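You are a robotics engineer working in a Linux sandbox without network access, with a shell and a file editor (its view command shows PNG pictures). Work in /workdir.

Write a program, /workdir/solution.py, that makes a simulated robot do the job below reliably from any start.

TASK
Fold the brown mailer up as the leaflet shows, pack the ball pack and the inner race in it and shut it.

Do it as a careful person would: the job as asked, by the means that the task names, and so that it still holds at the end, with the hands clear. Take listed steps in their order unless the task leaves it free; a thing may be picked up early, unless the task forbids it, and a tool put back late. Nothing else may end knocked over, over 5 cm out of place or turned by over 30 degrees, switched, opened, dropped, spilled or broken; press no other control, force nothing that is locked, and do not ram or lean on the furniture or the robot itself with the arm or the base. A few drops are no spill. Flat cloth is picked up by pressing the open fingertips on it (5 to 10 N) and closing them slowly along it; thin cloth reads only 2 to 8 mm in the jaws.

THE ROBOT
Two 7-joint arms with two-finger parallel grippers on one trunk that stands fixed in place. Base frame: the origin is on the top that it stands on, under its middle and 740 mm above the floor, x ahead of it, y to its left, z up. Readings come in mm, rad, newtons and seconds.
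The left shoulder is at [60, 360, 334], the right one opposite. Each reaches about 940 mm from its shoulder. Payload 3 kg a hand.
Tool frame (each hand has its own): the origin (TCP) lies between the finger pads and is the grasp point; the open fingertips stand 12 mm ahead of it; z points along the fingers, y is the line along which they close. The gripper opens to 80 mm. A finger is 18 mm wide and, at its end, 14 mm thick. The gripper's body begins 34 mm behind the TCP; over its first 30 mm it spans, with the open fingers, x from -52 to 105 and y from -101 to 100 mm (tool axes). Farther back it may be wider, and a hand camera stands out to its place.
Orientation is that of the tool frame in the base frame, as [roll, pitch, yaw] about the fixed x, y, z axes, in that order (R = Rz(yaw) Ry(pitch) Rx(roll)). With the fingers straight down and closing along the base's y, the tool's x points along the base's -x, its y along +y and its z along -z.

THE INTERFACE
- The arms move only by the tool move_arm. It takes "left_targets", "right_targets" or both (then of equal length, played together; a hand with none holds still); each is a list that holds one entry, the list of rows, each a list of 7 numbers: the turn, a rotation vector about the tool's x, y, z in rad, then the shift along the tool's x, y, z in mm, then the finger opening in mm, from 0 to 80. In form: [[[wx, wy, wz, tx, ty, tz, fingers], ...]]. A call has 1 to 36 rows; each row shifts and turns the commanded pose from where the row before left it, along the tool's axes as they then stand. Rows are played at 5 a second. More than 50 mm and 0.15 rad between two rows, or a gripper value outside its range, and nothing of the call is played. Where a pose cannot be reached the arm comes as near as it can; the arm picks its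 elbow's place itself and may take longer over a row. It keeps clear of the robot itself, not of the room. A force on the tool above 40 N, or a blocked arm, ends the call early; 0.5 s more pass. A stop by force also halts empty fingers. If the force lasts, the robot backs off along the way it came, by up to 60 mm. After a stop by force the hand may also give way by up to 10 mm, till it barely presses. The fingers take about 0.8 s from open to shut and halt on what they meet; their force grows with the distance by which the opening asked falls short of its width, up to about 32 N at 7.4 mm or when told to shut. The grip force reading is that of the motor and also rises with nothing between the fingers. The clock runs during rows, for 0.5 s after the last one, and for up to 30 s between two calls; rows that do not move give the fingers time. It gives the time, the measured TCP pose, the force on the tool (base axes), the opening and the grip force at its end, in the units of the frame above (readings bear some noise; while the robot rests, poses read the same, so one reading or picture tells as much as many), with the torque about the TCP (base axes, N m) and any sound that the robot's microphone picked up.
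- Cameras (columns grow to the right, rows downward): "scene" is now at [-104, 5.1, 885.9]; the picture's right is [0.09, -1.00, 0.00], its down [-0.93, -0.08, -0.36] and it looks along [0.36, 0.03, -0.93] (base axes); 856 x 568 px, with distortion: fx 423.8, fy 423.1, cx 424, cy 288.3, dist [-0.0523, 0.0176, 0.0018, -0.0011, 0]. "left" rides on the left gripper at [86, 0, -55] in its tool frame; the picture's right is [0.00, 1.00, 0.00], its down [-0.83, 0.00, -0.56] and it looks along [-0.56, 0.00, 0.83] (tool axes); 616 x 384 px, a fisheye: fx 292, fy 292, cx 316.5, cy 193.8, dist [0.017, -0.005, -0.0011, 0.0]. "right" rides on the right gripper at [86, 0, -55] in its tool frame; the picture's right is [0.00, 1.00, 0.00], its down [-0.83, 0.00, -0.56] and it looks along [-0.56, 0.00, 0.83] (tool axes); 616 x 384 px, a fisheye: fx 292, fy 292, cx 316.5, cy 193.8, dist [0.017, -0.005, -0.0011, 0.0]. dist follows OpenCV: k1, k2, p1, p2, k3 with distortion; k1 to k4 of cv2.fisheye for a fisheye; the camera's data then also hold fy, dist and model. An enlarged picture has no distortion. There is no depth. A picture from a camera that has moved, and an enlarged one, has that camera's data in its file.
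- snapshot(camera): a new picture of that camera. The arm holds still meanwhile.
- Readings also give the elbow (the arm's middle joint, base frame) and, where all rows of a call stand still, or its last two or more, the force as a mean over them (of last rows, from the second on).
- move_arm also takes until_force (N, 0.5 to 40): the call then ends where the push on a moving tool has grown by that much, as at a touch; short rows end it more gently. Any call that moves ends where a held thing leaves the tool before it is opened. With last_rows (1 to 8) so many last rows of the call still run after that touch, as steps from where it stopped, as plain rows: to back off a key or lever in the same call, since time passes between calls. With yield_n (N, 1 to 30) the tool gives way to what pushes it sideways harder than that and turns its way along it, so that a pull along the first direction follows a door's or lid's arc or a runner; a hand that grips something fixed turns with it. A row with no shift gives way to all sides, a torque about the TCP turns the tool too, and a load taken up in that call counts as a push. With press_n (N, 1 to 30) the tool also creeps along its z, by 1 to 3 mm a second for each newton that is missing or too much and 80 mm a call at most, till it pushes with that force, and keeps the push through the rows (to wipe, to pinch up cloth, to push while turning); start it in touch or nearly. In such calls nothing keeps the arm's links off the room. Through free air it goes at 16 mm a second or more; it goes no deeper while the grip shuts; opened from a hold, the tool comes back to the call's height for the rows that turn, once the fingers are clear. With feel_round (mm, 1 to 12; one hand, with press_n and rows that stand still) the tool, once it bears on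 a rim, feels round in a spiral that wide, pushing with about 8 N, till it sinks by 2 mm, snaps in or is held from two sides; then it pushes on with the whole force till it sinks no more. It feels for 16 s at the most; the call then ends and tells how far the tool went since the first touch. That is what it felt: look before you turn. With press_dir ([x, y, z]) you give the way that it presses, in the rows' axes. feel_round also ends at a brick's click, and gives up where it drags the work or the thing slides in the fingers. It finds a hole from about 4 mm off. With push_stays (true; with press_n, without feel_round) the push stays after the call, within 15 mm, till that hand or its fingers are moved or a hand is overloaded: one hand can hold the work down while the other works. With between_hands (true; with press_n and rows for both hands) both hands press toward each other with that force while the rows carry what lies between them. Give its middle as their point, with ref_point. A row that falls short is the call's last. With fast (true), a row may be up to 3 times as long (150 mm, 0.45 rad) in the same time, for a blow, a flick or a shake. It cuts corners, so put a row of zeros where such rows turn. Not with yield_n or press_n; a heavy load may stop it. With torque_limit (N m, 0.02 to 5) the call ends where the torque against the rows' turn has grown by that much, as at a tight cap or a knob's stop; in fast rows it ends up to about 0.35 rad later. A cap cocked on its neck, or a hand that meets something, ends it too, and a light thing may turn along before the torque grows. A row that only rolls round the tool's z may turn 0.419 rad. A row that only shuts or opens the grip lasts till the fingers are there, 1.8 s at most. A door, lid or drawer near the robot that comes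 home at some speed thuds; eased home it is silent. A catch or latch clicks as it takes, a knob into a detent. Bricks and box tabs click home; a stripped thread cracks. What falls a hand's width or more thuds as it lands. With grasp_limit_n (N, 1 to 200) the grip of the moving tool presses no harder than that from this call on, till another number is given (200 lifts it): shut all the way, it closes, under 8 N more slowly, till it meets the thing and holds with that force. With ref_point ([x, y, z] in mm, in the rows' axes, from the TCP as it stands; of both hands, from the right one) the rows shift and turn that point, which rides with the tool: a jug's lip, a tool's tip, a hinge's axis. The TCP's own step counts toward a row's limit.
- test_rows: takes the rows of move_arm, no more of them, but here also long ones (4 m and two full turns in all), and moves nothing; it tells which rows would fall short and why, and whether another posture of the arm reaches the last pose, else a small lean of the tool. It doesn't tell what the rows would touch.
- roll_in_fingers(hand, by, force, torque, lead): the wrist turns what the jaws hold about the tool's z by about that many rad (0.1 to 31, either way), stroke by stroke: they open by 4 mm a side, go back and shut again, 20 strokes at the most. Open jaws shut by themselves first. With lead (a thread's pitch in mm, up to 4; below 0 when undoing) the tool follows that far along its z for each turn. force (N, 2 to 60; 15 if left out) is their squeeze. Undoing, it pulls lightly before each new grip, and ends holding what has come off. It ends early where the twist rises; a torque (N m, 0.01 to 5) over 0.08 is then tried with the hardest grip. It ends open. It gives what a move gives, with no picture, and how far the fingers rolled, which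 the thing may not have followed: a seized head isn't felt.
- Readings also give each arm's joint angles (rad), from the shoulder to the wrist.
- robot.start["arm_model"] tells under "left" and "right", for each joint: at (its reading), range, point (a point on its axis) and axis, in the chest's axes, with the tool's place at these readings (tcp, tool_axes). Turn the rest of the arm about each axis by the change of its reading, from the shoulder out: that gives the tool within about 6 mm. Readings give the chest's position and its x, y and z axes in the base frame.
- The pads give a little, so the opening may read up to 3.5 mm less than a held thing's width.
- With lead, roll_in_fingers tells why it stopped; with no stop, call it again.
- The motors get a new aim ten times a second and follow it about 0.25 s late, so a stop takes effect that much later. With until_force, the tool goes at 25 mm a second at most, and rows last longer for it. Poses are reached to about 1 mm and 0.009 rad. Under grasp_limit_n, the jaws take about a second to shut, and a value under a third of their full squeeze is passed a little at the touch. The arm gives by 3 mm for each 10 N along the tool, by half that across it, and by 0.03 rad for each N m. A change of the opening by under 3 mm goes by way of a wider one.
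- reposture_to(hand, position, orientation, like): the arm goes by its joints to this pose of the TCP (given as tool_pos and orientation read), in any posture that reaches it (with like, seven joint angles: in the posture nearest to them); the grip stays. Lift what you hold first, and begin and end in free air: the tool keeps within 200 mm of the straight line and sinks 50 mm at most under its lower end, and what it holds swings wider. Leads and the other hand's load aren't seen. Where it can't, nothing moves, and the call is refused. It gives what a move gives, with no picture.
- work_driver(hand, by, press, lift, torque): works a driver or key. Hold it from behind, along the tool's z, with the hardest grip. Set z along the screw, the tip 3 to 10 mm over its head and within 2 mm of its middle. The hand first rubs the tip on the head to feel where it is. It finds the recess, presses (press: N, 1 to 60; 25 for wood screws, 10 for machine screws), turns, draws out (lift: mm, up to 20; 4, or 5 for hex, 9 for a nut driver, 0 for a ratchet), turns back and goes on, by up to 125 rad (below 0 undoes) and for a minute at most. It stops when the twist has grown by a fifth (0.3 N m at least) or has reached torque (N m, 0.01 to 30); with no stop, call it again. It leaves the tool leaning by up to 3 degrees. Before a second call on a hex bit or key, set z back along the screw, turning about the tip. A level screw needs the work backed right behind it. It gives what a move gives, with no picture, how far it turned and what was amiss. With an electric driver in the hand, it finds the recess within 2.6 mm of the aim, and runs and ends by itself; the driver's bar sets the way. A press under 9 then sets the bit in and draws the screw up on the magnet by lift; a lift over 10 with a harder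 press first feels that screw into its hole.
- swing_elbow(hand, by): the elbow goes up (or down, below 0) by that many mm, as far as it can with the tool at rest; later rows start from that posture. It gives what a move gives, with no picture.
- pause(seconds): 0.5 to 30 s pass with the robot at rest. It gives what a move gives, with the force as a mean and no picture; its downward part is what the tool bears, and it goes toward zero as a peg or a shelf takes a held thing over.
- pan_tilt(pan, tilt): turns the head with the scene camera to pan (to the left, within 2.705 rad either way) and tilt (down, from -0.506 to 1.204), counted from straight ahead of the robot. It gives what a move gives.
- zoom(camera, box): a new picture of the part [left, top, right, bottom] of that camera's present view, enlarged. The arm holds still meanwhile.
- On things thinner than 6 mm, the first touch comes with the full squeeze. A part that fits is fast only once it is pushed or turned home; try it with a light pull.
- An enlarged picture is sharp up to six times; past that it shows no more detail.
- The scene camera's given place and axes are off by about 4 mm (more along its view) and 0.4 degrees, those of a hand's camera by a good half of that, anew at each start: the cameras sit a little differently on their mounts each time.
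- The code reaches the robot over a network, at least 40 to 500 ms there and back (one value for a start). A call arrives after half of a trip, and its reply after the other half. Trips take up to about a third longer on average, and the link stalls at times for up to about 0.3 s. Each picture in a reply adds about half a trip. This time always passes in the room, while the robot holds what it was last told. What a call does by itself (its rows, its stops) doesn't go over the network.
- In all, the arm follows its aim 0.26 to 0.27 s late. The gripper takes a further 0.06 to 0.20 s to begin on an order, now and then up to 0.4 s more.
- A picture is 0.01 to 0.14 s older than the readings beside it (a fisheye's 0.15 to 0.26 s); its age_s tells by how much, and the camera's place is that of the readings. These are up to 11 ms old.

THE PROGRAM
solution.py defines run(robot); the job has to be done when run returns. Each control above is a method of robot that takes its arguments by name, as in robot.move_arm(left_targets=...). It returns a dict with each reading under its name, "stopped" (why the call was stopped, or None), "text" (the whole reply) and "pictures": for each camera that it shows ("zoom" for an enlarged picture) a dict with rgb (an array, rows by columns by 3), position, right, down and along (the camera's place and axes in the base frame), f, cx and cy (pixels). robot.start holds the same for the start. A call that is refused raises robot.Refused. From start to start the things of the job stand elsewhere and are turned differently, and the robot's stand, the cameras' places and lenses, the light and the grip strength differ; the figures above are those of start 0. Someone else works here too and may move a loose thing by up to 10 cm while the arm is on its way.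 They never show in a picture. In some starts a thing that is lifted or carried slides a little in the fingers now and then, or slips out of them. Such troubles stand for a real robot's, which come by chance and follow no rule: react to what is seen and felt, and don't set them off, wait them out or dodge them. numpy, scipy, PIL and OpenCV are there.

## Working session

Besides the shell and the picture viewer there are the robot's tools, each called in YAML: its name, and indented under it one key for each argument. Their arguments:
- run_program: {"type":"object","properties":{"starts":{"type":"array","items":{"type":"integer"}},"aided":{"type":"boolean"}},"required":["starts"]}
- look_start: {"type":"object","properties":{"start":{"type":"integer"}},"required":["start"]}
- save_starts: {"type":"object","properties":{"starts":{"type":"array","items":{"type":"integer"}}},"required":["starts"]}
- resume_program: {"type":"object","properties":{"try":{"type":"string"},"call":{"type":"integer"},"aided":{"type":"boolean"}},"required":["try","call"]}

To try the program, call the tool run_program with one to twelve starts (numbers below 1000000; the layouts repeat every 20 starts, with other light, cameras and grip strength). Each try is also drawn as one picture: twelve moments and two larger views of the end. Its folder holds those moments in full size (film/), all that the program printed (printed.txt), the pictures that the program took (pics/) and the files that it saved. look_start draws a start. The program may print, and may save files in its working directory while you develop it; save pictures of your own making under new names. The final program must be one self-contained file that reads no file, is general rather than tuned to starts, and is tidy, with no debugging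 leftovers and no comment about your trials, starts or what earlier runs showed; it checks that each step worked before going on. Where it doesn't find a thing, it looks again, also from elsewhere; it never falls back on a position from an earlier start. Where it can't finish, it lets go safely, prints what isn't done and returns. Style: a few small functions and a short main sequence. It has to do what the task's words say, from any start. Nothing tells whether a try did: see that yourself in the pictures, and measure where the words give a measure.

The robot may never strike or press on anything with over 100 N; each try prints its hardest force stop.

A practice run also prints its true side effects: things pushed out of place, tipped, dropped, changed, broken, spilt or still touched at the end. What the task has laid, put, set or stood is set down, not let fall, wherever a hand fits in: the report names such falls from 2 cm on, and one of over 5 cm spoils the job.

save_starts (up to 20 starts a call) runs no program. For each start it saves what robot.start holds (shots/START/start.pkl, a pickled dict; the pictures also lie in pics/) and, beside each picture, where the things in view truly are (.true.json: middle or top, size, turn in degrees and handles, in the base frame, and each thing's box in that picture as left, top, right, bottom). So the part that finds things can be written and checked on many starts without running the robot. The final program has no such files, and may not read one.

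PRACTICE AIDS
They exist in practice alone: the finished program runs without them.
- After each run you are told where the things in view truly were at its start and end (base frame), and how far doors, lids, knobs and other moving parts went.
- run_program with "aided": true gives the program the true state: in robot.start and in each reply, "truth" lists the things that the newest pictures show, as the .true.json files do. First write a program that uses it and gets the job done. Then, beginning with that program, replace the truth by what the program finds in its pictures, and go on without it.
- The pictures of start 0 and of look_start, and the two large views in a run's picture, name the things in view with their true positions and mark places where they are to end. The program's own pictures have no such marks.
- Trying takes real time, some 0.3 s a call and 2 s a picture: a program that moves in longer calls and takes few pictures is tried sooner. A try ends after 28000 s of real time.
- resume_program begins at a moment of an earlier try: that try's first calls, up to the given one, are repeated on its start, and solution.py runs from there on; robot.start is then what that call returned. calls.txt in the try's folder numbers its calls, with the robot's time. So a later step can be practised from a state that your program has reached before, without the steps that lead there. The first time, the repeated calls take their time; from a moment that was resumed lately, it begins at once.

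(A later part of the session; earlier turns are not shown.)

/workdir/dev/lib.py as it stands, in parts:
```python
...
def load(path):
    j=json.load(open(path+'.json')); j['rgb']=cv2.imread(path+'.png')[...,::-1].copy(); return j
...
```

```bash
cd /workdir; cat dev/twin.py; cat dev/kin.py; cat dev/post.py; nproc; free -g
```

```text
"""Rough offline stand-in (floating hands + my guess of the card) for checking motion geometry."""
import mujoco, copy
from lib import *
from PIL import Image, ImageDraw
from scipy.spatial import ConvexHull
def rect(x0,x1,y0,y1): return [(x0,y0),(x1,y0),(x1,y1),(x0,y1)]
def mir(P,sx,sy): return [(x*sx,y*sy) for x,y in P]
PAN={'base':(None,(0,0),None,0,[rect(-56.5,56.5,-85,85)]+[mir(r,1,s) for s in (1,-1) for r in (rect(-56.5,56.5,89.5,93),rect(-18,18,85,89.5),rect(42,56.5,85,89.5),rect(-56.5,-42,85,89.5))]),
 'front wall':('base',(56.5,0),(0,-1,0),180,[rect(56.5,122.5,-90,90)]),
 'back wall':('base',(-56.5,0),(0,1,0),180,[rect(-121.5,-56.5,-90,90)]),
 'lid':('back wall',(-121.5,0),(0,1,0),165,[rect(-232,-121.5,-82.5,82.5)]),
 'tuck':('lid',(-232,0),(0,1,0),155,[[(-232,-77.5),(-232,77.5),(-266,77.5),(-284,70),(-291,52),(-291,-52),(-284,-70),(-266,-77.5)]])}
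for n,s in (('right',1),('left',-1)):
    ear=[(60,89.5),(120,89.5),(119,118),(104,143),(60,143)]
    PAN[n+' front ear']=('front wall',(89.5,89.5*s),(s,0,0),60,[mir(ear,1,s)])
    PAN[n+' back ear']=('back wall',(-89.5,89.5*s),(s,0,0),60,[mir(ear,-1,s)])
    PAN[n+' outer wall']=('base',(0,93*s),(s,0,0),117,[mir(rect(-58.5,58.5,93,158),1,s)])
    PAN[n+' wall top']=(n+' outer wall',(0,158*s),(s,0,0),110,[mir(rect(-54,54,158,165),1,s)])
    PAN[n+' inner wall']=(n+' wall top',(0,165*s),(s,0,0),108,[mir([(-54,165),(54,165),(51.5,228.3),(-51.5,228.3)],1,s)])
    PAN[n+' lid wing']=('lid',(-175,82.5*s),(s,0,0),100,[mir([(-125,82.5),(-127,97),(-134,112),(-149,128),(-171,138),(-206,138),(-226,88),(-226,82.5)],1,s)])
def fmt(v): return ' '.join('%.6g'%x for x in np.ravel(v))
def boxpts(x,y,z): return [(a,b,c) for a in x for b in y for c in z]
HANDG={'body':boxpts((-20,20),(-102,102),(-110,-34)),'blackbox':boxpts((-52,-20),(-17,17),(-82,-45)),'camera':boxpts((76,112),(-18,18),(-84,-48)),
 'bracket':boxpts((20,80),(-15,15),(-100,-75)),'link7':[(46*np.cos(a),46*np.sin(a),z) for a in np.arange(12)*np.pi/6 for z in (-110,-290)]}
FING={'tip':boxpts((-9,9),(0,14.5),(-6,10.6))+boxpts((-7.6,7.6),(1.2,13.1),(12,)),'stem':boxpts((-9,9),(0.3,14.5),(-6,))+boxpts((-10.5,10.5),(0.3,26),(-22,-34))}
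def build(edge,items):
    meshes=[]; V={}
    def geom(name,pts,extra):
        pts=A(pts,float); V[name]=pts; meshes.append('<mesh name="%s" vertex="%s"/>'%(name,fmt(pts/1000))); return '<geom name="%s" type="mesh" mesh="%s" %s/>'%(name,name,extra)
    def panel(n):
        par,piv,ax,L,polys=PAN[n]; o=A(piv,float)-(A(PAN[par][1]) if par else 0)
        s='<body name="%s" pos="%s 0">'%(n,fmt(o/1000))+('<joint name="%s" axis="%s" armature="2e-5" damping="0.002"/>'%(n,fmt(ax)) if par else '<joint type="free" armature="0" damping="0"/>')
        for k,P in enumerate(polys):
            P=A(P,float)-piv; pts=[(x,y,z) for x,y in P for z in (-1.5,1.5)]; ex='density="170" priority="1" friction="0.35" contype="1" conaffinity="7"'
            if len(P)==4 and len(set(P[:,0]))==2:
                V['%s/%d'%(n,k)]=A(pts); s+='<geom name="%s/%d" type="box" pos="%s 0" size="%s 0.0015" %s/>'%(n,k,fmt(P.mean(0)/1000),fmt(np.ptp(P,axis=0)/2000),ex)
            else: s+=geom('%s/%d'%(n,k),pts,ex)
        return s+''.join(panel(c) for c in PAN if PAN[c][0]==n)+'</body>'
    body=panel('base'); eq=''
    for h,ct,ca in (('left',2,5),('right',4,3)):
        ex='contype="%d" conaffinity="%d" mass="0" friction="1"'%(ct,ca)
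        body+='<body name="H%s" gravcomp="1"><freejoint/><inertial pos="0 0 0" mass="3" diaginertia=".02 .02 .02"/>'%h+''.join(geom('H%s %s'%(h,k),v,ex) for k,v in HANDG.items())
        for s in (1,-1):
            body+='<body name="H%s%d" gravcomp="1"><joint name="H%s%d" type="slide" axis="0 %d 0" range="0 0.04" damping="60" armature="0.3"/><inertial pos="0 0 0" mass=".02" diaginertia="1e-5 1e-5 1e-5"/>'%(h,s,h,s,s)+''.join(geom('H%s %s%d'%(h,k,s),A(v)*[1,s,1],ex) for k,v in FING.items())+'</body>'
        body+='</body>'; eq+='<joint joint1="H%s1" joint2="H%s-1" solref="0.004 1"/>'%(h,h)
    V['table']=A(boxpts((-100,edge),(-480,525),(-40,0)),float)
    for n,(p,yaw,pts,m) in items.items():
        body+='<body name="%s" pos="%s" euler="0 0 %g"><freejoint/>%s</body>'%(n,fmt(A(p)/1000),np.radians(yaw),geom(n,pts,'mass="%g" friction="0.6" contype="1" conaffinity="7"'%m))
    xml='''<mujoco><compiler angle="radian"/><option timestep="0.001" integrator="implicitfast" cone="elliptic" impratio="10"><flag multiccd="enable"/></option>
<default><geom solref="0.003 1" solimp="0.98 0.999 0.0005"/></default><asset>%s</asset><worldbody><geom name="table" type="box" pos="%s" size="%s" contype="1" conaffinity="7"/>%s</worldbody><equality>%s</equality></mujoco>'''%(''.join(meshes),fmt(V['table'].mean(0)/1000),fmt(np.ptp(V['table'],axis=0)/2000),body,eq)
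    return mujoco.MjModel.from_xml_string(xml),V
class Twin:
    class Refused(Exception): pass
    def __init__(s,x=230,y=0,yaw=90,edge=400,items=None,setk=0.585):
        s.m,s.V=build(edge,items or {}); s.d=mujoco.MjData(s.m); m,d=s.m,s.d; s.setk=setk; s.items=list(items or {})
        s.names=[n for n in PAN if n!='base']; s.j=A([m.joint(n).id for n in s.names]); s.qa=m.jnt_qposadr[s.j]; s.L=A([PAN[n][3] for n in s.names])/180
        s.tmax=np.zeros(len(s.j)); s.tr=np.zeros(len(s.j)); s.place(x,y,yaw)
        s.cmd={}; s.gap={h:80. for h in HANDS}; s.lim={h:32. for h in HANDS}; s.stay={}; s.F={h:np.zeros(3) for h in HANDS}; s.hits={}; s.frames=[]; s.trace=[]; s.lock={}
        s.H={h:(m.body('H'+h).id,m.jnt_qposadr[m.body('H'+h).jntadr[0]],m.body('H'+h).dofadr[0]) for h in HANDS}
        for h,y in (('left',218),('right',-178)): s.put(h,A([577,y,320.]),DOWN,80)
        s.bad=A([m.geom(i).name.startswith('H') and 'tip' not in m.geom(i).name and 'stem' not in m.geom(i).name for i in range(m.ngeom)]); s.ish=A([m.geom(i).name.startswith('H') for i in range(m.ngeom)])
        mujoco.mj_forward(m,d); s.start=s.reply(None)
    def place(s,x,y,yaw): s.d.qpos[:7]=[x/1000,y/1000,0.0015,*Rot.from_euler('z',yaw-90,degrees=True).as_quat()[[3,0,1,2]]]
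    def crease(s,**kw):
        for n,a in kw.items():
            i=s.names.index(n.replace('_',' ')); s.tmax[i]=a; s.tr[i]=max(0,s.setk*a-6); s.d.qpos[s.qa[i]]=np.radians(s.tr[i])
    def put(s,h,p,R,gap=None):
        _,q,v=s.H[h]; s.d.qpos[q:q+7]=[*(p/1000),*Rot.from_matrix(R).as_quat()[[3,0,1,2]]]; s.d.qvel[v:v+6]=0; s.cmd[h]=(A(p,float),R)
        if gap is not None: s.d.qpos[q+7:q+9]=gap/2000; s.gap[h]=gap
        mujoco.mj_forward(s.m,s.d)
    def pose(s,h): b=s.H[h][0]; return s.d.xpos[b]*1000,s.d.xmat[b].reshape(3,3).copy()
    def tick(s):
        m,d=s.m,s.d; th=np.degrees(d.qpos[s.qa]); s.tmax=np.maximum(s.tmax,th); k=s.setk
        s.tr=np.minimum(np.maximum(s.tr,k*th-6),k*th+np.maximum(0.26*s.tmax,6)+(k-0.585)*0)
        top=np.maximum(s.tmax,10); K=np.interp(top,[10,55,86,114],[.28,.27,.19,.17])*s.L/np.radians(top-np.maximum(0,k*top-6))
        m.jnt_stiffness[s.j]=K; m.qpos_spring[s.qa]=np.radians(s.tr)
        for n in ('left','right'):
            i=[s.names.index(n+w) for w in (' outer wall',' wall top',' inner wall')]
            if n not in s.lock:
                b=m.body(n+' inner wall').id; sg=1 if n=='right' else -1; e=d.xmat[1].reshape(3,3).T@(d.xpos[b]+d.xmat[b].reshape(3,3)@[0,.067*sg,0]-d.xpos[1])*1000
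                if th[i].sum()>250 and e[1]*sg>85 and e[2]<1: s.lock[n]=d.time; print('  [click %s]'%n)
            if n in s.lock: m.jnt_stiffness[s.j[i]]=15; m.qpos_spring[s.qa[i]]=np.pi/2; m.dof_armature[m.jnt_dofadr[s.j[i]]]=1e-4
        for h in HANDS:
            b,q,v=s.H[h]; p,R=s.pose(h); c,C=s.cmd[h]; e=R.T@(c-p); f=R@(e*[6.7,6.7,3.3]); E=C@R.T
            w=0.5*A([E[2,1]-E[1,2],E[0,2]-E[2,0],E[1,0]-E[0,1]]); vel=s.vel.get(h,(0,0)) if hasattr(s,'vel') else (0,0)
            f=f+220*(vel[0]-d.qvel[v:v+3]); d.xfrc_applied[b,:3]=f; d.xfrc_applied[b,3:]=33*w+1.4*(vel[1]-R@d.qvel[v+3:v+6])
            s.F[h]+=(-f-s.F[h])*0.05
            g=np.clip((s.gap[h]/2000-d.qpos[q+7])*(8650 if s.gap[h]>0.1 else 1e5),-s.lim[h],32); d.qfrc_applied[v+6:v+8]=g if abs(g)<3.2 or d.qvel[v+6]*np.sign(g)<0.045 else np.sign(g)*3
        mujoco.mj_step(m,d,2)
    def watch(s):
        d=s.d
        for c in d.contact:
            a,b=c.geom
            if c.dist<0 and (s.bad[a] or s.bad[b] or (s.ish[a] and s.ish[b] and s.m.geom(a).name[:3]!=s.m.geom(b).name[:3])): s.hits.setdefault((s.m.geom(a).name,s.m.geom(b).name),round(d.time,1))
    def glide(s,goal,T,press=None,until=None):
        n=int(round(T/0.002)); p0={h:s.cmd[h] for h in goal}; w={h:Rot.from_matrix(goal[h][1]@p0[h][1].T).as_rotvec() for h in goal}
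        dR={h:Rot.from_rotvec(w[h]/n).as_matrix() for h in goal}; dp={h:(goal[h][0]-p0[h][0])/n for h in goal}; s.vel={h:(dp[h]/2,w[h]/T) for h in goal}
        for k in range(n):
            for h in goal: s.cmd[h]=(s.cmd[h][0]+dp[h],dR[h]@s.cmd[h][1])
            for h,(dv,f) in (press or {}).items(): s.cmd[h]=(s.cmd[h][0]+dv*np.clip(2*(f+s.F[h]@dv),-16,16)*0.002,s.cmd[h][1])
            s.tick()
            if k%10==0:
                s.watch()
                for h in HANDS:
                    if np.linalg.norm(s.F[h])>40: s.vel={}; return 'stopped: %s hand force passed its limit at 40 N'%h
                for h in goal:
                    if until and np.linalg.norm(s.F[h]-until[1][h])>until[0]: s.vel={}; return 'changed by as much as was asked'
        s.vel={}
    def move_arm(s,left_targets=None,right_targets=None,until_force=None,press_n=None,press_dir=None,push_stays=False,grasp_limit_n=None,**kw):
        rows={h:t[0] for h,t in (('left',left_targets),('right',right_targets)) if t}; why=None
        for h in HANDS:
            if h in rows: s.stay.pop(h,None); s.lim[h]=min(32,grasp_limit_n or s.lim[h])
            elif h not in s.stay: s.cmd[h]=s.pose(h)
        press={h:(s.cmd[h][1]@unit(press_dir or [0,0,1]),press_n) for h in rows} if press_n else {}; f0={h:s.F[h].copy() for h in HANDS}
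        for k in range(len(next(iter(rows.values())))):
            goal={}
            for h in rows:
                r=A(rows[h][k]); p,R=s.cmd[h]; assert np.linalg.norm(r[3:6])<=50 and (np.linalg.norm(r[:3])<=0.15 or (np.linalg.norm(r[:2])<1e-6 and abs(r[2])<0.42)),r
                goal[h]=(p+R@r[3:6],R@Rot.from_rotvec(r[:3]).as_matrix()); s.gap[h]=r[6]
            T=max([0.2]+[np.linalg.norm(rows[h][k][3:6])/25 for h in rows if until_force])
            why=s.glide(goal,T,{**s.stay,**press},until_force and (until_force,f0)); s.trace.append({h:s.cmd[h] for h in HANDS})
            if s.film: s.snap()
            if why:
                for h in rows: s.cmd[h]=s.pose(h)
                break
        s.glide({},0.5,{**s.stay,**press})
        if push_stays: s.stay.update(press)
        return s.reply(why)
    film=False
    def pause(s,seconds): s.glide({},min(seconds,1),s.stay); return s.reply(None)
    def snapshot(s,camera): return s.reply(None)
    def reposture_to(s,hand,position,orientation,like=None):
        s.put(hand,A(position,float),Rot.from_euler('xyz',orientation).as_matrix()); s.trace.append({**s.cmd,'like':(hand,like)}); return s.reply(None)
    def reply(s,why):
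        d=s.d; r={'time':d.time,'stopped':why,'text':'','pictures':{}}
        for h in HANDS:
            p,R=s.pose(h); r.update({h+'_tool_pos':p,h+'_orientation':Rot.from_matrix(R).as_euler('xyz'),h+'_force':s.F[h].copy(),h+'_finger_gap':d.qpos[s.H[h][1]+7]*2000,h+'_joint angles':[.2,0,.1,2.1,0,1,.3]})
        R=d.xmat[1].reshape(3,3); T=[{'name':'brown mailer','centre':(d.xpos[1]*1000).round(1).tolist(),'yaw':round(90+np.degrees(np.arctan2(R[1,0],R[0,0])),1),'tilt':round(np.degrees(np.arccos(min(1,R[2,2]))))}]
        T+=[{'name':'brown mailer '+n,'now':np.degrees(d.qpos[a]),'pivot':d.body(n).xpos*1000} for n,a in zip(s.names,s.qa)]
        T+=[{'name':n,'centre':(d.body(n).xpos*1000).round(1).tolist(),'yaw':np.degrees(np.arctan2(d.body(n).xmat[3],d.body(n).xmat[0]))} for n in s.items]
        r['truth']=T
        if s.hits: print('  [hits]',s.hits); s.hits={}
        return r
    def snap(s):
        s.frames.append((s.d.time,{n:(s.d.xmat[b].reshape(3,3)@v.T).T+s.d.xpos[b]*1000 for n,v in s.V.items() for b in [s.m.geom(n).bodyid[0]]}))
    def state(s): return pickle.dumps((s.d.qpos.copy(),s.tmax,s.tr,s.cmd,s.gap,s.lim,s.stay,s.lock))
    def restore(s,b):
        q,s.tmax,s.tr,s.cmd,s.gap,s.lim,s.stay,s.lock=pickle.loads(b); s.d.qpos[:len(q)]=q; s.d.qvel[:]=0; mujoco.mj_forward(s.m,s.d); s.start=s.reply(None)
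def draw(fr,az,el,c,W=400,H=330,sc=0.8):
    t,G=fr; a,e=np.radians([az,el]); v=A([np.cos(e)*np.cos(a),np.cos(e)*np.sin(a),np.sin(e)]); r=A([-np.sin(a),np.cos(a),0]); u=np.cross(v,r)
    img=np.full((H,W,3),235,np.uint8); zb=np.full((H,W),-1e9,np.float32); yy,xx=np.mgrid[:H,:W]
    for n,P in G.items():
        col=(90,90,95) if n=='table' else (120,160,230) if n.startswith('Hl') else (120,210,140) if n.startswith('Hr') else (230,120,80) if 'ear' in n or 'wing' in n else (215,175,115) if '/' in n else (200,60,200)
        Q=np.c_[(P-c)@r*sc+W/2,H/2-(P-c)@u*sc,(P-c)@v]; hull=ConvexHull(P)
        for f,q in zip(hull.simplices,hull.equations):
            if q[:3]@v<=1e-3: continue
            mk=np.zeros((H,W),np.uint8); cv2.fillConvexPoly(mk,np.round(Q[f,:2]*16).astype(np.int32),1,shift=4); mk=mk>0
            if not mk.any(): continue
            try: k=np.linalg.solve(np.c_[Q[f,:2],np.ones(3)],Q[f,2])
            except Exception: continue
            z=np.clip(k[0]*xx[mk]+k[1]*yy[mk]+k[2],Q[f,2].min(),Q[f,2].max()); w=z>zb[mk]; iy,ix=yy[mk][w],xx[mk][w]; zb[iy,ix]=z[w]; img[iy,ix]=A(col)*(0.62+0.38*(q[:3]@unit(v+0.6*u+0.5*r)))
    im=Image.fromarray(img); ImageDraw.Draw(im).text((3,3),'%.1f'%t,fill='red'); return im
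def sheet(frames,views,c,n=8,cols=4,out='/workdir/pics/t.png',**kw):
    idx=np.unique(np.linspace(0,len(frames)-1,n).round().astype(int)); ims=[draw(frames[i],*v,A(c,float),**kw) for v in views for i in idx]; w,h=ims[0].size
    S=Image.new('RGB',(w*cols,h*((len(ims)+cols-1)//cols)))
    for k,im in enumerate(ims): S.paste(im,(k%cols*w,k//cols*h))
    S.save(out)
if __name__=='__main__':
    import time
    T=Twin(); T.crease(front_wall=140,back_wall=140); t=time.time(); r=T.pause(1); print(time.time()-t,angles(r)); T.snap(); t=time.time(); sheet(T.frames,[(30,30),(90,10)],[300,0,100],sc=0.5); print(time.time()-t)
import sys; sys.path.insert(0,'/workdir/dev')
from lib import *
DH=[(0,333,0),(0,0,-90),(0,316,90),(82.5,0,90),(-82.5,0,-90),(0,0,90),(88,0,90)]
DH[4]=(-82.5,384,-90)
BASE={'left':A([60,360,1.]),'right':A([60,-360,1.])}
LO=A([-2.862,-1.728,-2.862,0.105,-2.862,-0.576,-3.648]); HI=A([2.862,1.728,2.862,3.037,2.862,3.124,2.077])
def std(h,q):
    s=-1 if h=='left' else 1
    return A([s*q[0],q[1],s*q[2],-q[3],s*q[4],np.pi-q[5],s*q[6]+np.pi/4])
SIGN={h:A([s,1,s,-1,s,-1,s]) for h,s in (('left',-1),('right',1))}
def frames(h,q):
    T=np.eye(4); T[:3,3]=BASE[h]; out=[]
    for (a,d,al),t in zip(DH,std(h,q)):
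        ca,sa=np.cos(np.radians(al)),np.sin(np.radians(al)); c,s=np.cos(t),np.sin(t)
        T=T@A([[c,-s,0,a],[s*ca,c*ca,-sa,-sa*d],[s*sa,c*sa,ca,ca*d],[0,0,0,1]]); out.append(T)
    E=np.eye(4); E[:3,:3]=rot([0,0,1],135); E[2,3]=207
    return out+[T@E]
def fk(h,q): T=frames(h,q)[-1]; return T[:3,3],T[:3,:3]
def jac(h,F):
    p=F[-1][:3,3]; ax=A([T[:3,2] for T in F[:7]])*SIGN[h][:,None]; o=A([T[:3,3] for T in F[:7]])
    return np.vstack([np.cross(ax,p-o).T/300,ax.T])
def ik(h,q,p,R,n=30,rest=None,gain=0.05):
    q=A(q,float); mid=(LO+HI)/2
    for i in range(n):
        F=frames(h,q); e=np.r_[(p-F[-1][:3,3])/300,Rot.from_matrix(R@F[-1][:3,:3].T).as_rotvec()]
        if i>3 and abs(e).max()<2e-4: break
        J=jac(h,F); m=np.minimum(q-LO,HI-q)
        g=np.where(m<0.35,np.sign(mid-q)*(0.35-m)*4,0)+(0 if rest is None else (rest-q)*A([.3,.3,1,.1,.3,.1,0]))
        free=np.ones(7,bool)
        for _ in range(3):
            Jf=J*free; Ji=Jf.T@np.linalg.inv(Jf@Jf.T+1e-4*np.eye(6))
            dq=Ji@e+((np.eye(7)-Ji@Jf)@(g*free)*gain if i<4 else 0); dq*=free
            bad=((q+dq>HI)|(q+dq<LO))&free
            if not bad.any(): break
            free&=~bad
        q=np.clip(q+dq*min(1,0.3/(abs(dq).max()+1e-9)),LO,HI)
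    P,Q=fk(h,q); return q,np.linalg.norm(P-p)+300*Rot.from_matrix(R@Q.T).magnitude()
if __name__=='__main__':
    for i in (0,11):
        d=pickle.load(open(f'/workdir/shots/{i}/start.pkl','rb'))
        for h in HANDS:
            p,R=fk(h,d[h+'_joint angles']); print(p,d[h+'_tool_pos'],np.round(Rot.from_matrix(R).as_euler('xyz'),3).tolist(),d[h+'_orientation'],frames(h,d[h+'_joint angles'])[3][:3,3],d[h+'_elbow'])
    print(fk('right',[0.12,0.06,0.09,2.59,1.66,1.3,0.5]),fk('left',[1.82,0.44,-0.57,2.67,-0.69,0.02,1.96]))
    F=frames('right',[-0.27,0.62,0.04,2.3,1.39,1.92,0.21]); print([T[:3,3] for T in F])
from kin import *
def family(h,p,R,n=72):
    """all postures for a pose (analytic, free parameter joint 7)"""
    out=[]; s=-1 if h=='left' else 1
    E=np.eye(4); E[:3,:3]=rot([0,0,1],135); E[2,3]=207
    T=np.eye(4); T[:3,:3]=R; T[:3,3]=p-BASE[h]; T7=T@np.linalg.inv(E)
    a=82.5; L24=np.hypot(316,a); L46=np.hypot(384,a)
    for u7 in np.linspace(LO[6],HI[6],n):
        t7=s*u7+np.pi/4
        x6=T7[:3,:3]@A([np.cos(t7),-np.sin(t7),0]); z7=T7[:3,2]; p6=T7[:3,3]-88*x6
        y6=-z7; z6=np.cross(x6,y6); R6=np.column_stack([x6,y6,z6])
        v=p6-A([0,0,333]); L=np.linalg.norm(v)
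        c=(L24**2+L46**2-L*L)/(2*L24*L46)
        if abs(c)>1: continue
        t4=np.arctan2(316,a)+np.arctan2(384,a)+np.arccos(c)-2*np.pi
        th462=np.arccos((L*L+L46**2-L24**2)/(2*L*L46)); thH=np.arctan2(a,384)+th462
        D=-L*np.cos(thH); w=R6.T@(-v)
        ph=np.arctan2(w[1],w[0]); sn=D/np.hypot(w[0],w[1])
        if abs(sn)>1: continue
        for t6 in (np.pi-np.arcsin(sn)-ph,np.arcsin(sn)-ph):
            t6=t6%(2*np.pi)
            th342=np.arctan2(316,a); thP26=1.5*np.pi-th462-np.arccos(c)-th342; thP=np.pi-thP26-thH
            LP6=L*np.sin(thP26)/np.sin(thP); z5=R6@A([np.sin(t6),np.cos(t6),0]); V=v-LP6*z5
            for sg in (1,-1):
                t1=np.arctan2(sg*V[1],sg*V[0]); t2=sg*np.arccos(np.clip(V[2]/np.linalg.norm(V),-1,1))
                z3=unit(V); y3=unit(-np.cross(v,V)); x3=np.cross(y3,z3)
                R2=rot([0,0,1],np.degrees(t1))@A([[np.cos(t2),-np.sin(t2),0],[0,0,1],[-np.sin(t2),-np.cos(t2),0]])
                k=R2.T@x3; t3=np.arctan2(k[2],k[0])
                VH=A([0,0,333])+316*z3+a*x3-p6+384*z5
                R5=R6@A([[np.cos(t6),-np.sin(t6),0],[0,0,-1],[np.sin(t6),np.cos(t6),0]]).T; k=R5.T@VH; t5=-np.arctan2(k[1],k[0])
                q=A([s*t1,t2,s*t3,-t4,s*t5,np.pi-t6,u7])
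                if (q>LO).all() and (q<HI).all():
                    P,Q=fk(h,q)
                    if np.linalg.norm(P-p)<1 and np.abs(Q-R).max()<0.01: out.append(q)
    return out
def listing(h,p,R,n=36):
    print(h,p,R[:,2].round(2).tolist())
    for q in family(h,A(p,float),R,n):
        F=frames(h,q); print('  ',q.round(2).tolist(),'m %.2f'%np.minimum(q-LO,HI-q).min(),'elb',F[3][:3,3].round(),'wr',F[4][:3,3].round())
if __name__=='__main__':
    listing('left',A([318,163,19]),rot([0,0,1],90)@DOWN,24)
    listing('left',A([130,160,20]),rot([0,1,0],40)@DOWN,24)
2
               total        used        free      shared  buff/cache   available
Mem:               3           0           3           0           0           3
Swap:              0           0           0
```

View /workdir/pics/leaflet.png

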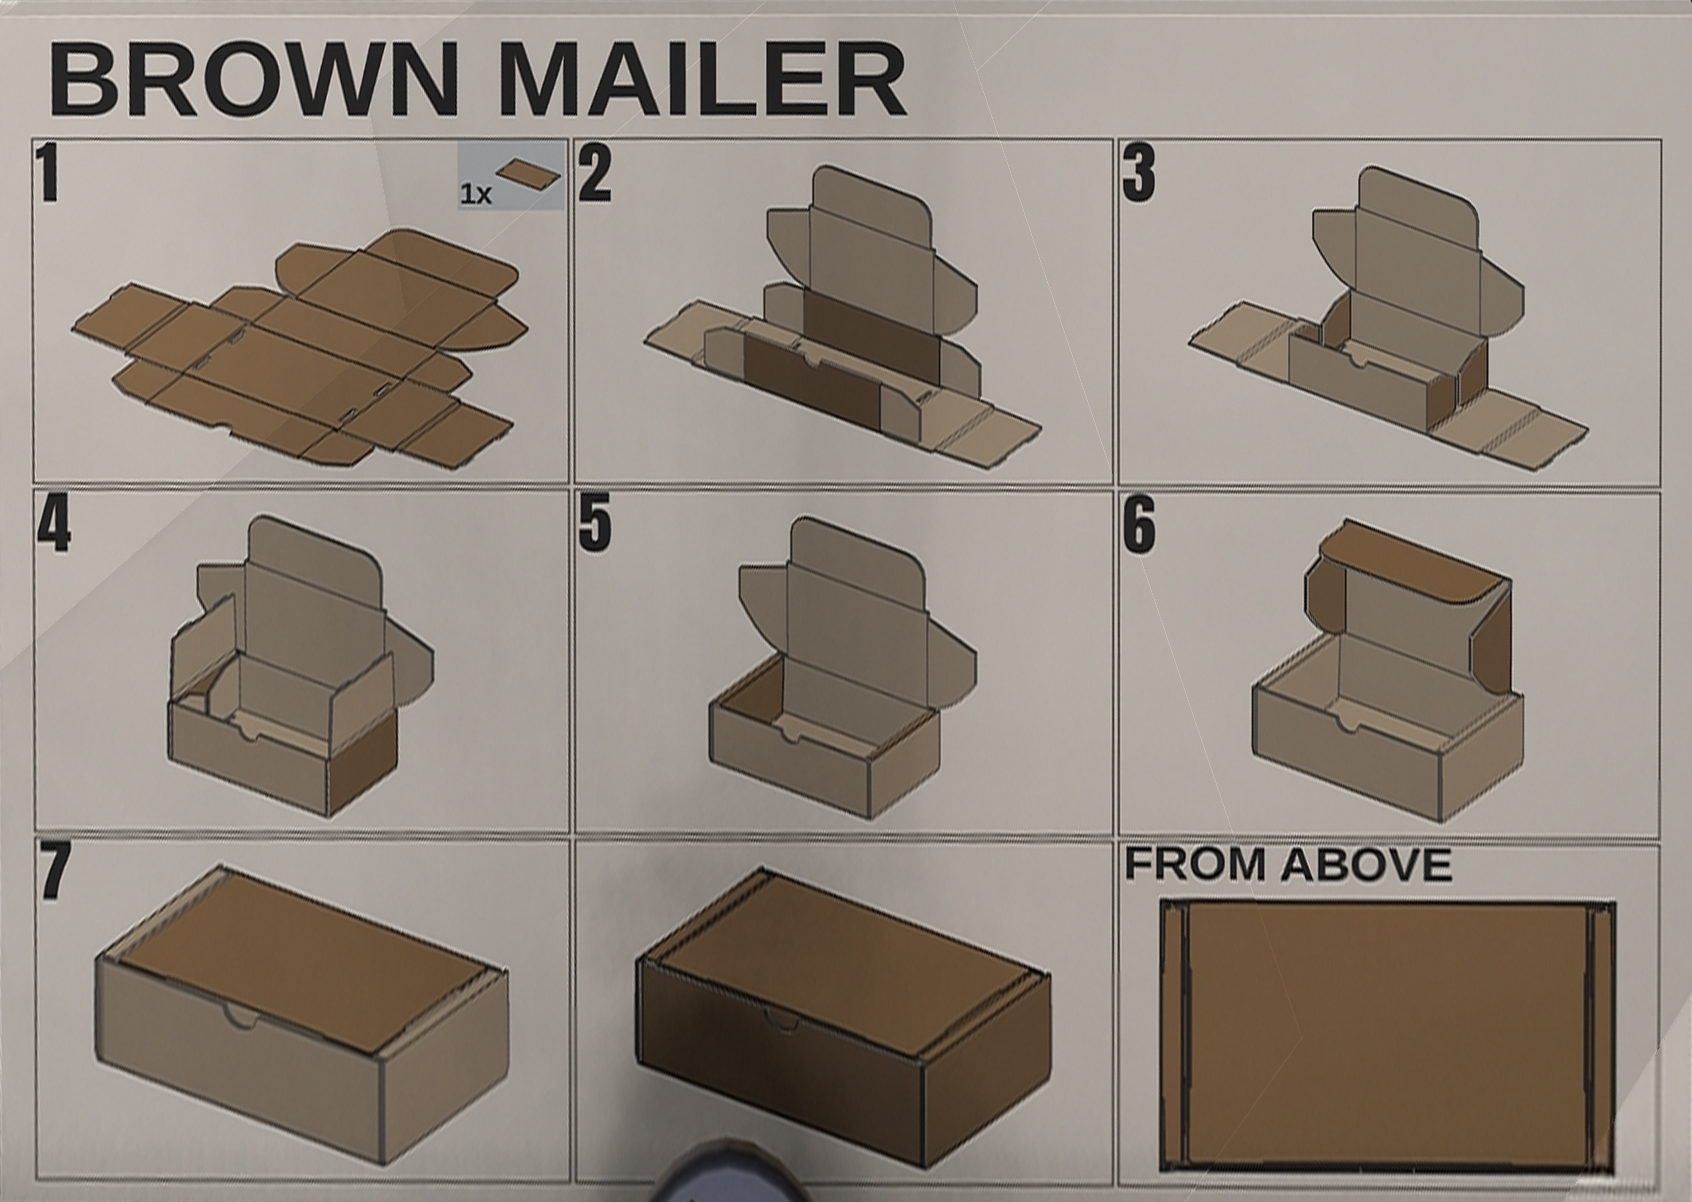

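View /workdir/start0/pics/000_scene.png

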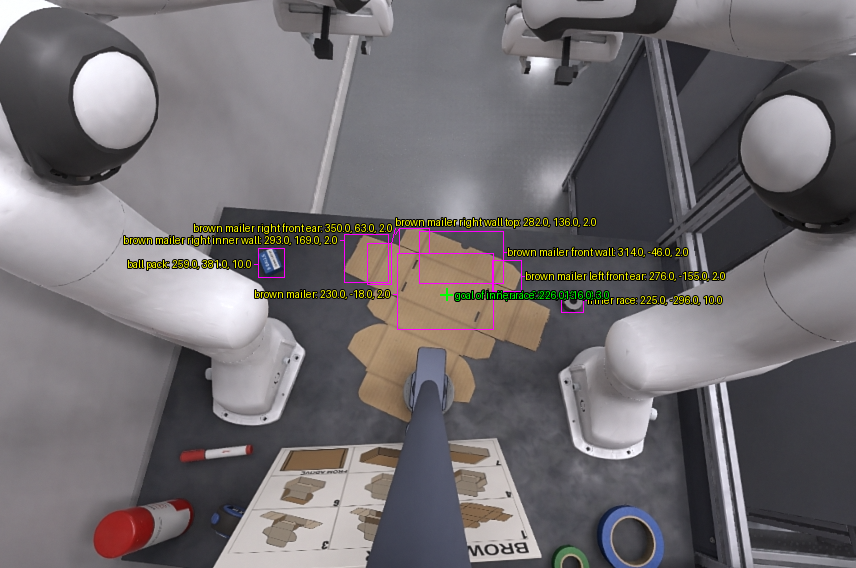

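```bash
cd /workdir; ls runs; cat runs/019*/solution.py 2>/dev/null | head -80; python3 -c "
import json
j=json.load(open('shots/0/pics/000_scene.true.json')) if __import__('os').path.exists('shots/0/pics/000_scene.true.json') else None
for t in j['things']: print(t)
"; ls shots/0 shots/0/pics
```

```text
002_start11
003_start11
004_start11
005_start10
006_start10
007_start10
008_start10
009_start10
010_start10
011_start10
012_start10
013_start10
014_start10
014_start14
015_start14
016_start14
017_start10
018_start10
018_start14
018_start30
019_start10
019_start14
020_start10
020_start30
020_start50
import sys,os; sys.path.insert(0,'/workdir/dev')
from lib import *
Z=[0,0,1]; Y=[0,1,0]; X=[1,0,0]
def hold(b,B,x,y,RL,f=15):
    b.go('left',B.P(x,y,14),step=0.7,until_force=3)
    b.play({'left':[b.cmd['left']]*6},press_n=f,push_stays=True,press_dir=(b.cmd['left'][1].T@A([0,0,-1.])).tolist())
def over(robot):
    b=Bot(robot); B=Box(282.8,30.4,103)
    def rep(tag,t=0.6):
        b.r=robot.pause(seconds=t); T=truth(b.r)
        print(tag,B.R.T@b.force('right'),'fw',T['front wall']['now'],'ear',T.get('left front ear',{}).get('now'),T['base']['centre'],T['base']['yaw'])
    RL=B.R@rot(Y,-12)@DOWN
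    def at(a,r=54):
        t=np.radians(a); pitch=np.interp(a,[30,90,150],[85,60,25]); R=B.R@rot(Z,-40)@rot(Y,pitch)@DOWN
        C=B.P(56.5+r*np.cos(t)+1.5*np.sin(t),-72,1.5+r*np.sin(t)-1.5*np.cos(t))
        return C-tip(R,B.R@A([-np.sin(t)-0.2*np.cos(t),0,np.cos(t)])),R
    b.play({'left':via(b,'left',(B.P(-5,60,100),RL),(B.P(-5,60,20),RL)),'right':via(b,'right',(B.P(170,-110,120),at(0)[1]),(B.P(160,-110,-14),at(0)[1]))},{'left':0,'right':0})
    hold(b,B,-5,60,RL,24)
    b.go('right',at(0)[0]+A([2,0,-5]),step=8)
    robot.snapshot(camera='right')
    last=0
    def to(a,t=0.6):
        nonlocal last
        b.play({'right':[at(k) for k in np.linspace(last,a,2+abs(a-last)//6)[1:]]}); rep(a,t); last=a
    to(60); to(120); to(55); to(120); to(55); to(120); to(55); to(120,3); rep('h',10); rep('h',15); to(55); rep('w',10)
    R=at(55)[1]; V=B.R@rot(Y,20)@DOWN
    b.play({'right':via(b,'right',(B.P(130,-72,100),R),(B.P(55,-72,100),V),(B.P(55,-72,55),V))})
    for x in (90,105):
        b.go('right',B.P(x,-72,55 if x<100 else 45),step=8); rep('rev'); b.go('right',B.P(55,-72,55),step=8); rep('back')
def slot(robot):
    b=Bot(robot); B=truebox(b.r); h='left'
    def RR(B): return B.R@rot(X,-40)@rot(Z,90)@DOWN
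    R=RR(B); print(R[:,0],R[:,2])
    off=R@A([-9,0,12])
    b.play({h:via(b,h,(B.P(0,-80,100)-off,R),(B.P(0,-78,12)-off,R))},{h:45.5}); b.show()
    b.r=robot.snapshot(camera='left')|{k:v for k,v in b.r.items() if k!='truth'}; B=fitbox(b.r)
    b.go(h,B.P(0,-78,-2)-off,step=0.8,until_force=2)
    d=(R.T@A([0,0,-1.])).tolist()
    b.play({h:[b.cmd[h]]*3},press_n=3,press_dir=d)
    def rep(tag):
        B2=fitbox(b.r); p,R=b.pose(h); print(tag,B2.loc(p+R@A([-9,0,12])),b.force(h),B2.o[:2],truth(b.r)['base']['yaw'])
    rep('touch')
    for k in range(4):
        b.go(h,b.cmd[h][0]+B.R@A([0,-5,0]),step=2,press_n=3,press_dir=d); rep(k)
    robot.snapshot(camera='left')
    b.go(h,b.cmd[h][0]+A([60,0,0]),step=6,press_n=3,press_dir=d); rep('x')
    b.go(h,b.cmd[h][0]+A([0,-30,0]),step=6,press_n=3,press_dir=d); rep('y')
    b.go(h,b.cmd[h][0],rot(Z,20)@R,turn=0.03,press_n=3,press_dir=d); rep('rot')
    robot.snapshot(camera='left')
def run(robot):
    {14:over,10:slot}[int(os.getcwd().split('start')[-1])](robot)
import sys,os; sys.path.insert(0,'/workdir/dev')
from lib import *
Z=[0,0,1]; Y=[0,1,0]; X=[1,0,0]
def hold(b,B,x,y,RL,f=15):
    b.go('left',B.P(x,y,14),step=0.7,until_force=3)
    b.play({'left':[b.cmd['left']]*6},press_n=f,push_stays=True,press_dir=(b.cmd['left'][1].T@A([0,0,-1.])).tolist())
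def over(robot):
    b=Bot(robot); B=Box(282.8,30.4,103)
    def rep(tag,t=0.6):
        b.r=robot.pause(seconds=t); T=truth(b.r)
        print(tag,B.R.T@b.force('right'),'fw',T['front wall']['now'],'ear',T.get('left front ear',{}).get('now'),T['base']['centre'],T['base']['yaw'])
    RL=B.R@rot(Y,-12)@DOWN
    def at(a,r=54):
        t=np.radians(a); pitch=np.interp(a,[30,90,150],[85,60,25]); R=B.R@rot(Z,-40)@rot(Y,pitch)@DOWN
        C=B.P(56.5+r*np.cos(t)+1.5*np.sin(t),-72,1.5+r*np.sin(t)-1.5*np.cos(t))
        return C-tip(R,B.R@A([-np.sin(t)-0.2*np.cos(t),0,np.cos(t)])),R
    b.play({'left':via(b,'left',(B.P(-5,60,100),RL),(B.P(-5,60,20),RL)),'right':via(b,'right',(B.P(170,-110,120),at(0)[1]),(B.P(160,-110,-14),at(0)[1]))},{'left':0,'right':0})
    hold(b,B,-5,60,RL,24)
    b.go('right',at(0)[0]+A([2,0,-5]),step=8)
    robot.snapshot(camera='right')
    last=0
    def to(a,t=0.6):
        nonlocal last
        b.play({'right':[at(k) for k in np.linspace(last,a,2+abs(a-last)//6)[1:]]}); rep(a,t); last=a
    to(60); to(120); to(55); to(120); to(55); to(120); to(55); to(120,3); rep('h',10); rep('h',15); to(55); rep('w',10)
    R=at(55)[1]; V=B.R@rot(Y,20)@DOWN
    b.play({'right':via(b,'right',(B.P(130,-72,100),R),(B.P(55,-72,100),V),(B.P(55,-72,55),V))})
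    for x in (90,105):
        b.go('right',B.P(x,-72,55 if x<100 else 45),step=8); rep('rev'); b.go('right',B.P(55,-72,55),step=8); rep('back')
{'name': 'brown mailer', 'centre': [230.0, -18.0, 2.0], 'size': [186.0, 113.0, 3.0], 'yaw': 71.0, 'tilt': 0, 'foot_top_z': [0.0, 3.0], 'box': [397, 253, 493, 329]}
{'name': 'ball pack', 'centre': [259.0, 381.0, 10.0], 'size': [54.0, 38.0, 19.0], 'yaw': 33.0, 'tilt': 0, 'foot_top_z': [0.0, 19.0], 'box': [258, 248, 284, 277]}
{'name': 'brown mailer inside', 'top': [226.0, -16.0, 3.0], 'size': [142.0, 86.0], 'yaw': 71.0}
{'name': 'inner race', 'centre': [225.0, -296.0, 10.0], 'size': [45.0, 45.0, 20.0], 'yaw': 119.0, 'tilt': 0, 'foot_top_z': [0.0, 20.0], 'box': [561, 292, 583, 312]}
{'name': 'brown mailer front wall', 'centre': [314.0, -46.0, 2.0], 'moves': 'turns', 'axis': [-0.32, -0.95, 0.0], 'pivot': [284.0, -36.0, 2.0], 'now': 0.0, 'shut_open': [90.0, 0.0], 'box': [419, 231, 503, 283]}
{'name': 'brown mailer right front ear', 'centre': [350.0, 63.0, 2.0], 'handles': [[352.0, 83.0, 2.0]], 'moves': 'turns', 'axis': [0.95, -0.32, 0.0], 'pivot': [344.0, 39.0, 2.0], 'now': -0.0, 'shut_open': [90.0, 0.0], 'box': [399, 228, 429, 253]}
{'name': 'brown mailer left front ear', 'centre': [276.0, -155.0, 2.0], 'handles': [[266.0, -172.0, 2.0]], 'moves': 'turns', 'axis': [-0.95, 0.32, 0.0], 'pivot': [286.0, -132.0, 2.0], 'now': -0.0, 'shut_open': [90.0, 0.0], 'box': [492, 260, 521, 291]}
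{'name': 'brown mailer right inner wall', 'centre': [293.0, 169.0, 2.0], 'handles': [[301.0, 192.0, 2.0]], 'moves': 'turns', 'axis': [0.95, -0.32, 0.0], 'pivot': [283.0, 139.0, 2.0], 'now': 0.0, 'shut_open': [90.0, 0.0], 'box': [344, 234, 388, 282]}
{'name': 'brown mailer right wall top', 'centre': [282.0, 136.0, 2.0], 'moves': 'turns', 'axis': [0.95, -0.32, 0.0], 'pivot': [280.0, 132.0, 2.0], 'now': 0.0, 'shut_open': [90.0, 0.0], 'box': [367, 243, 391, 284]}
shots/0:
pics
start.pkl

shots/0/pics:
000_left.json
000_left.png
000_left.true.json
000_right.json
000_right.png
000_right.true.json
000_scene.json
000_scene.png
000_scene.true.json
```

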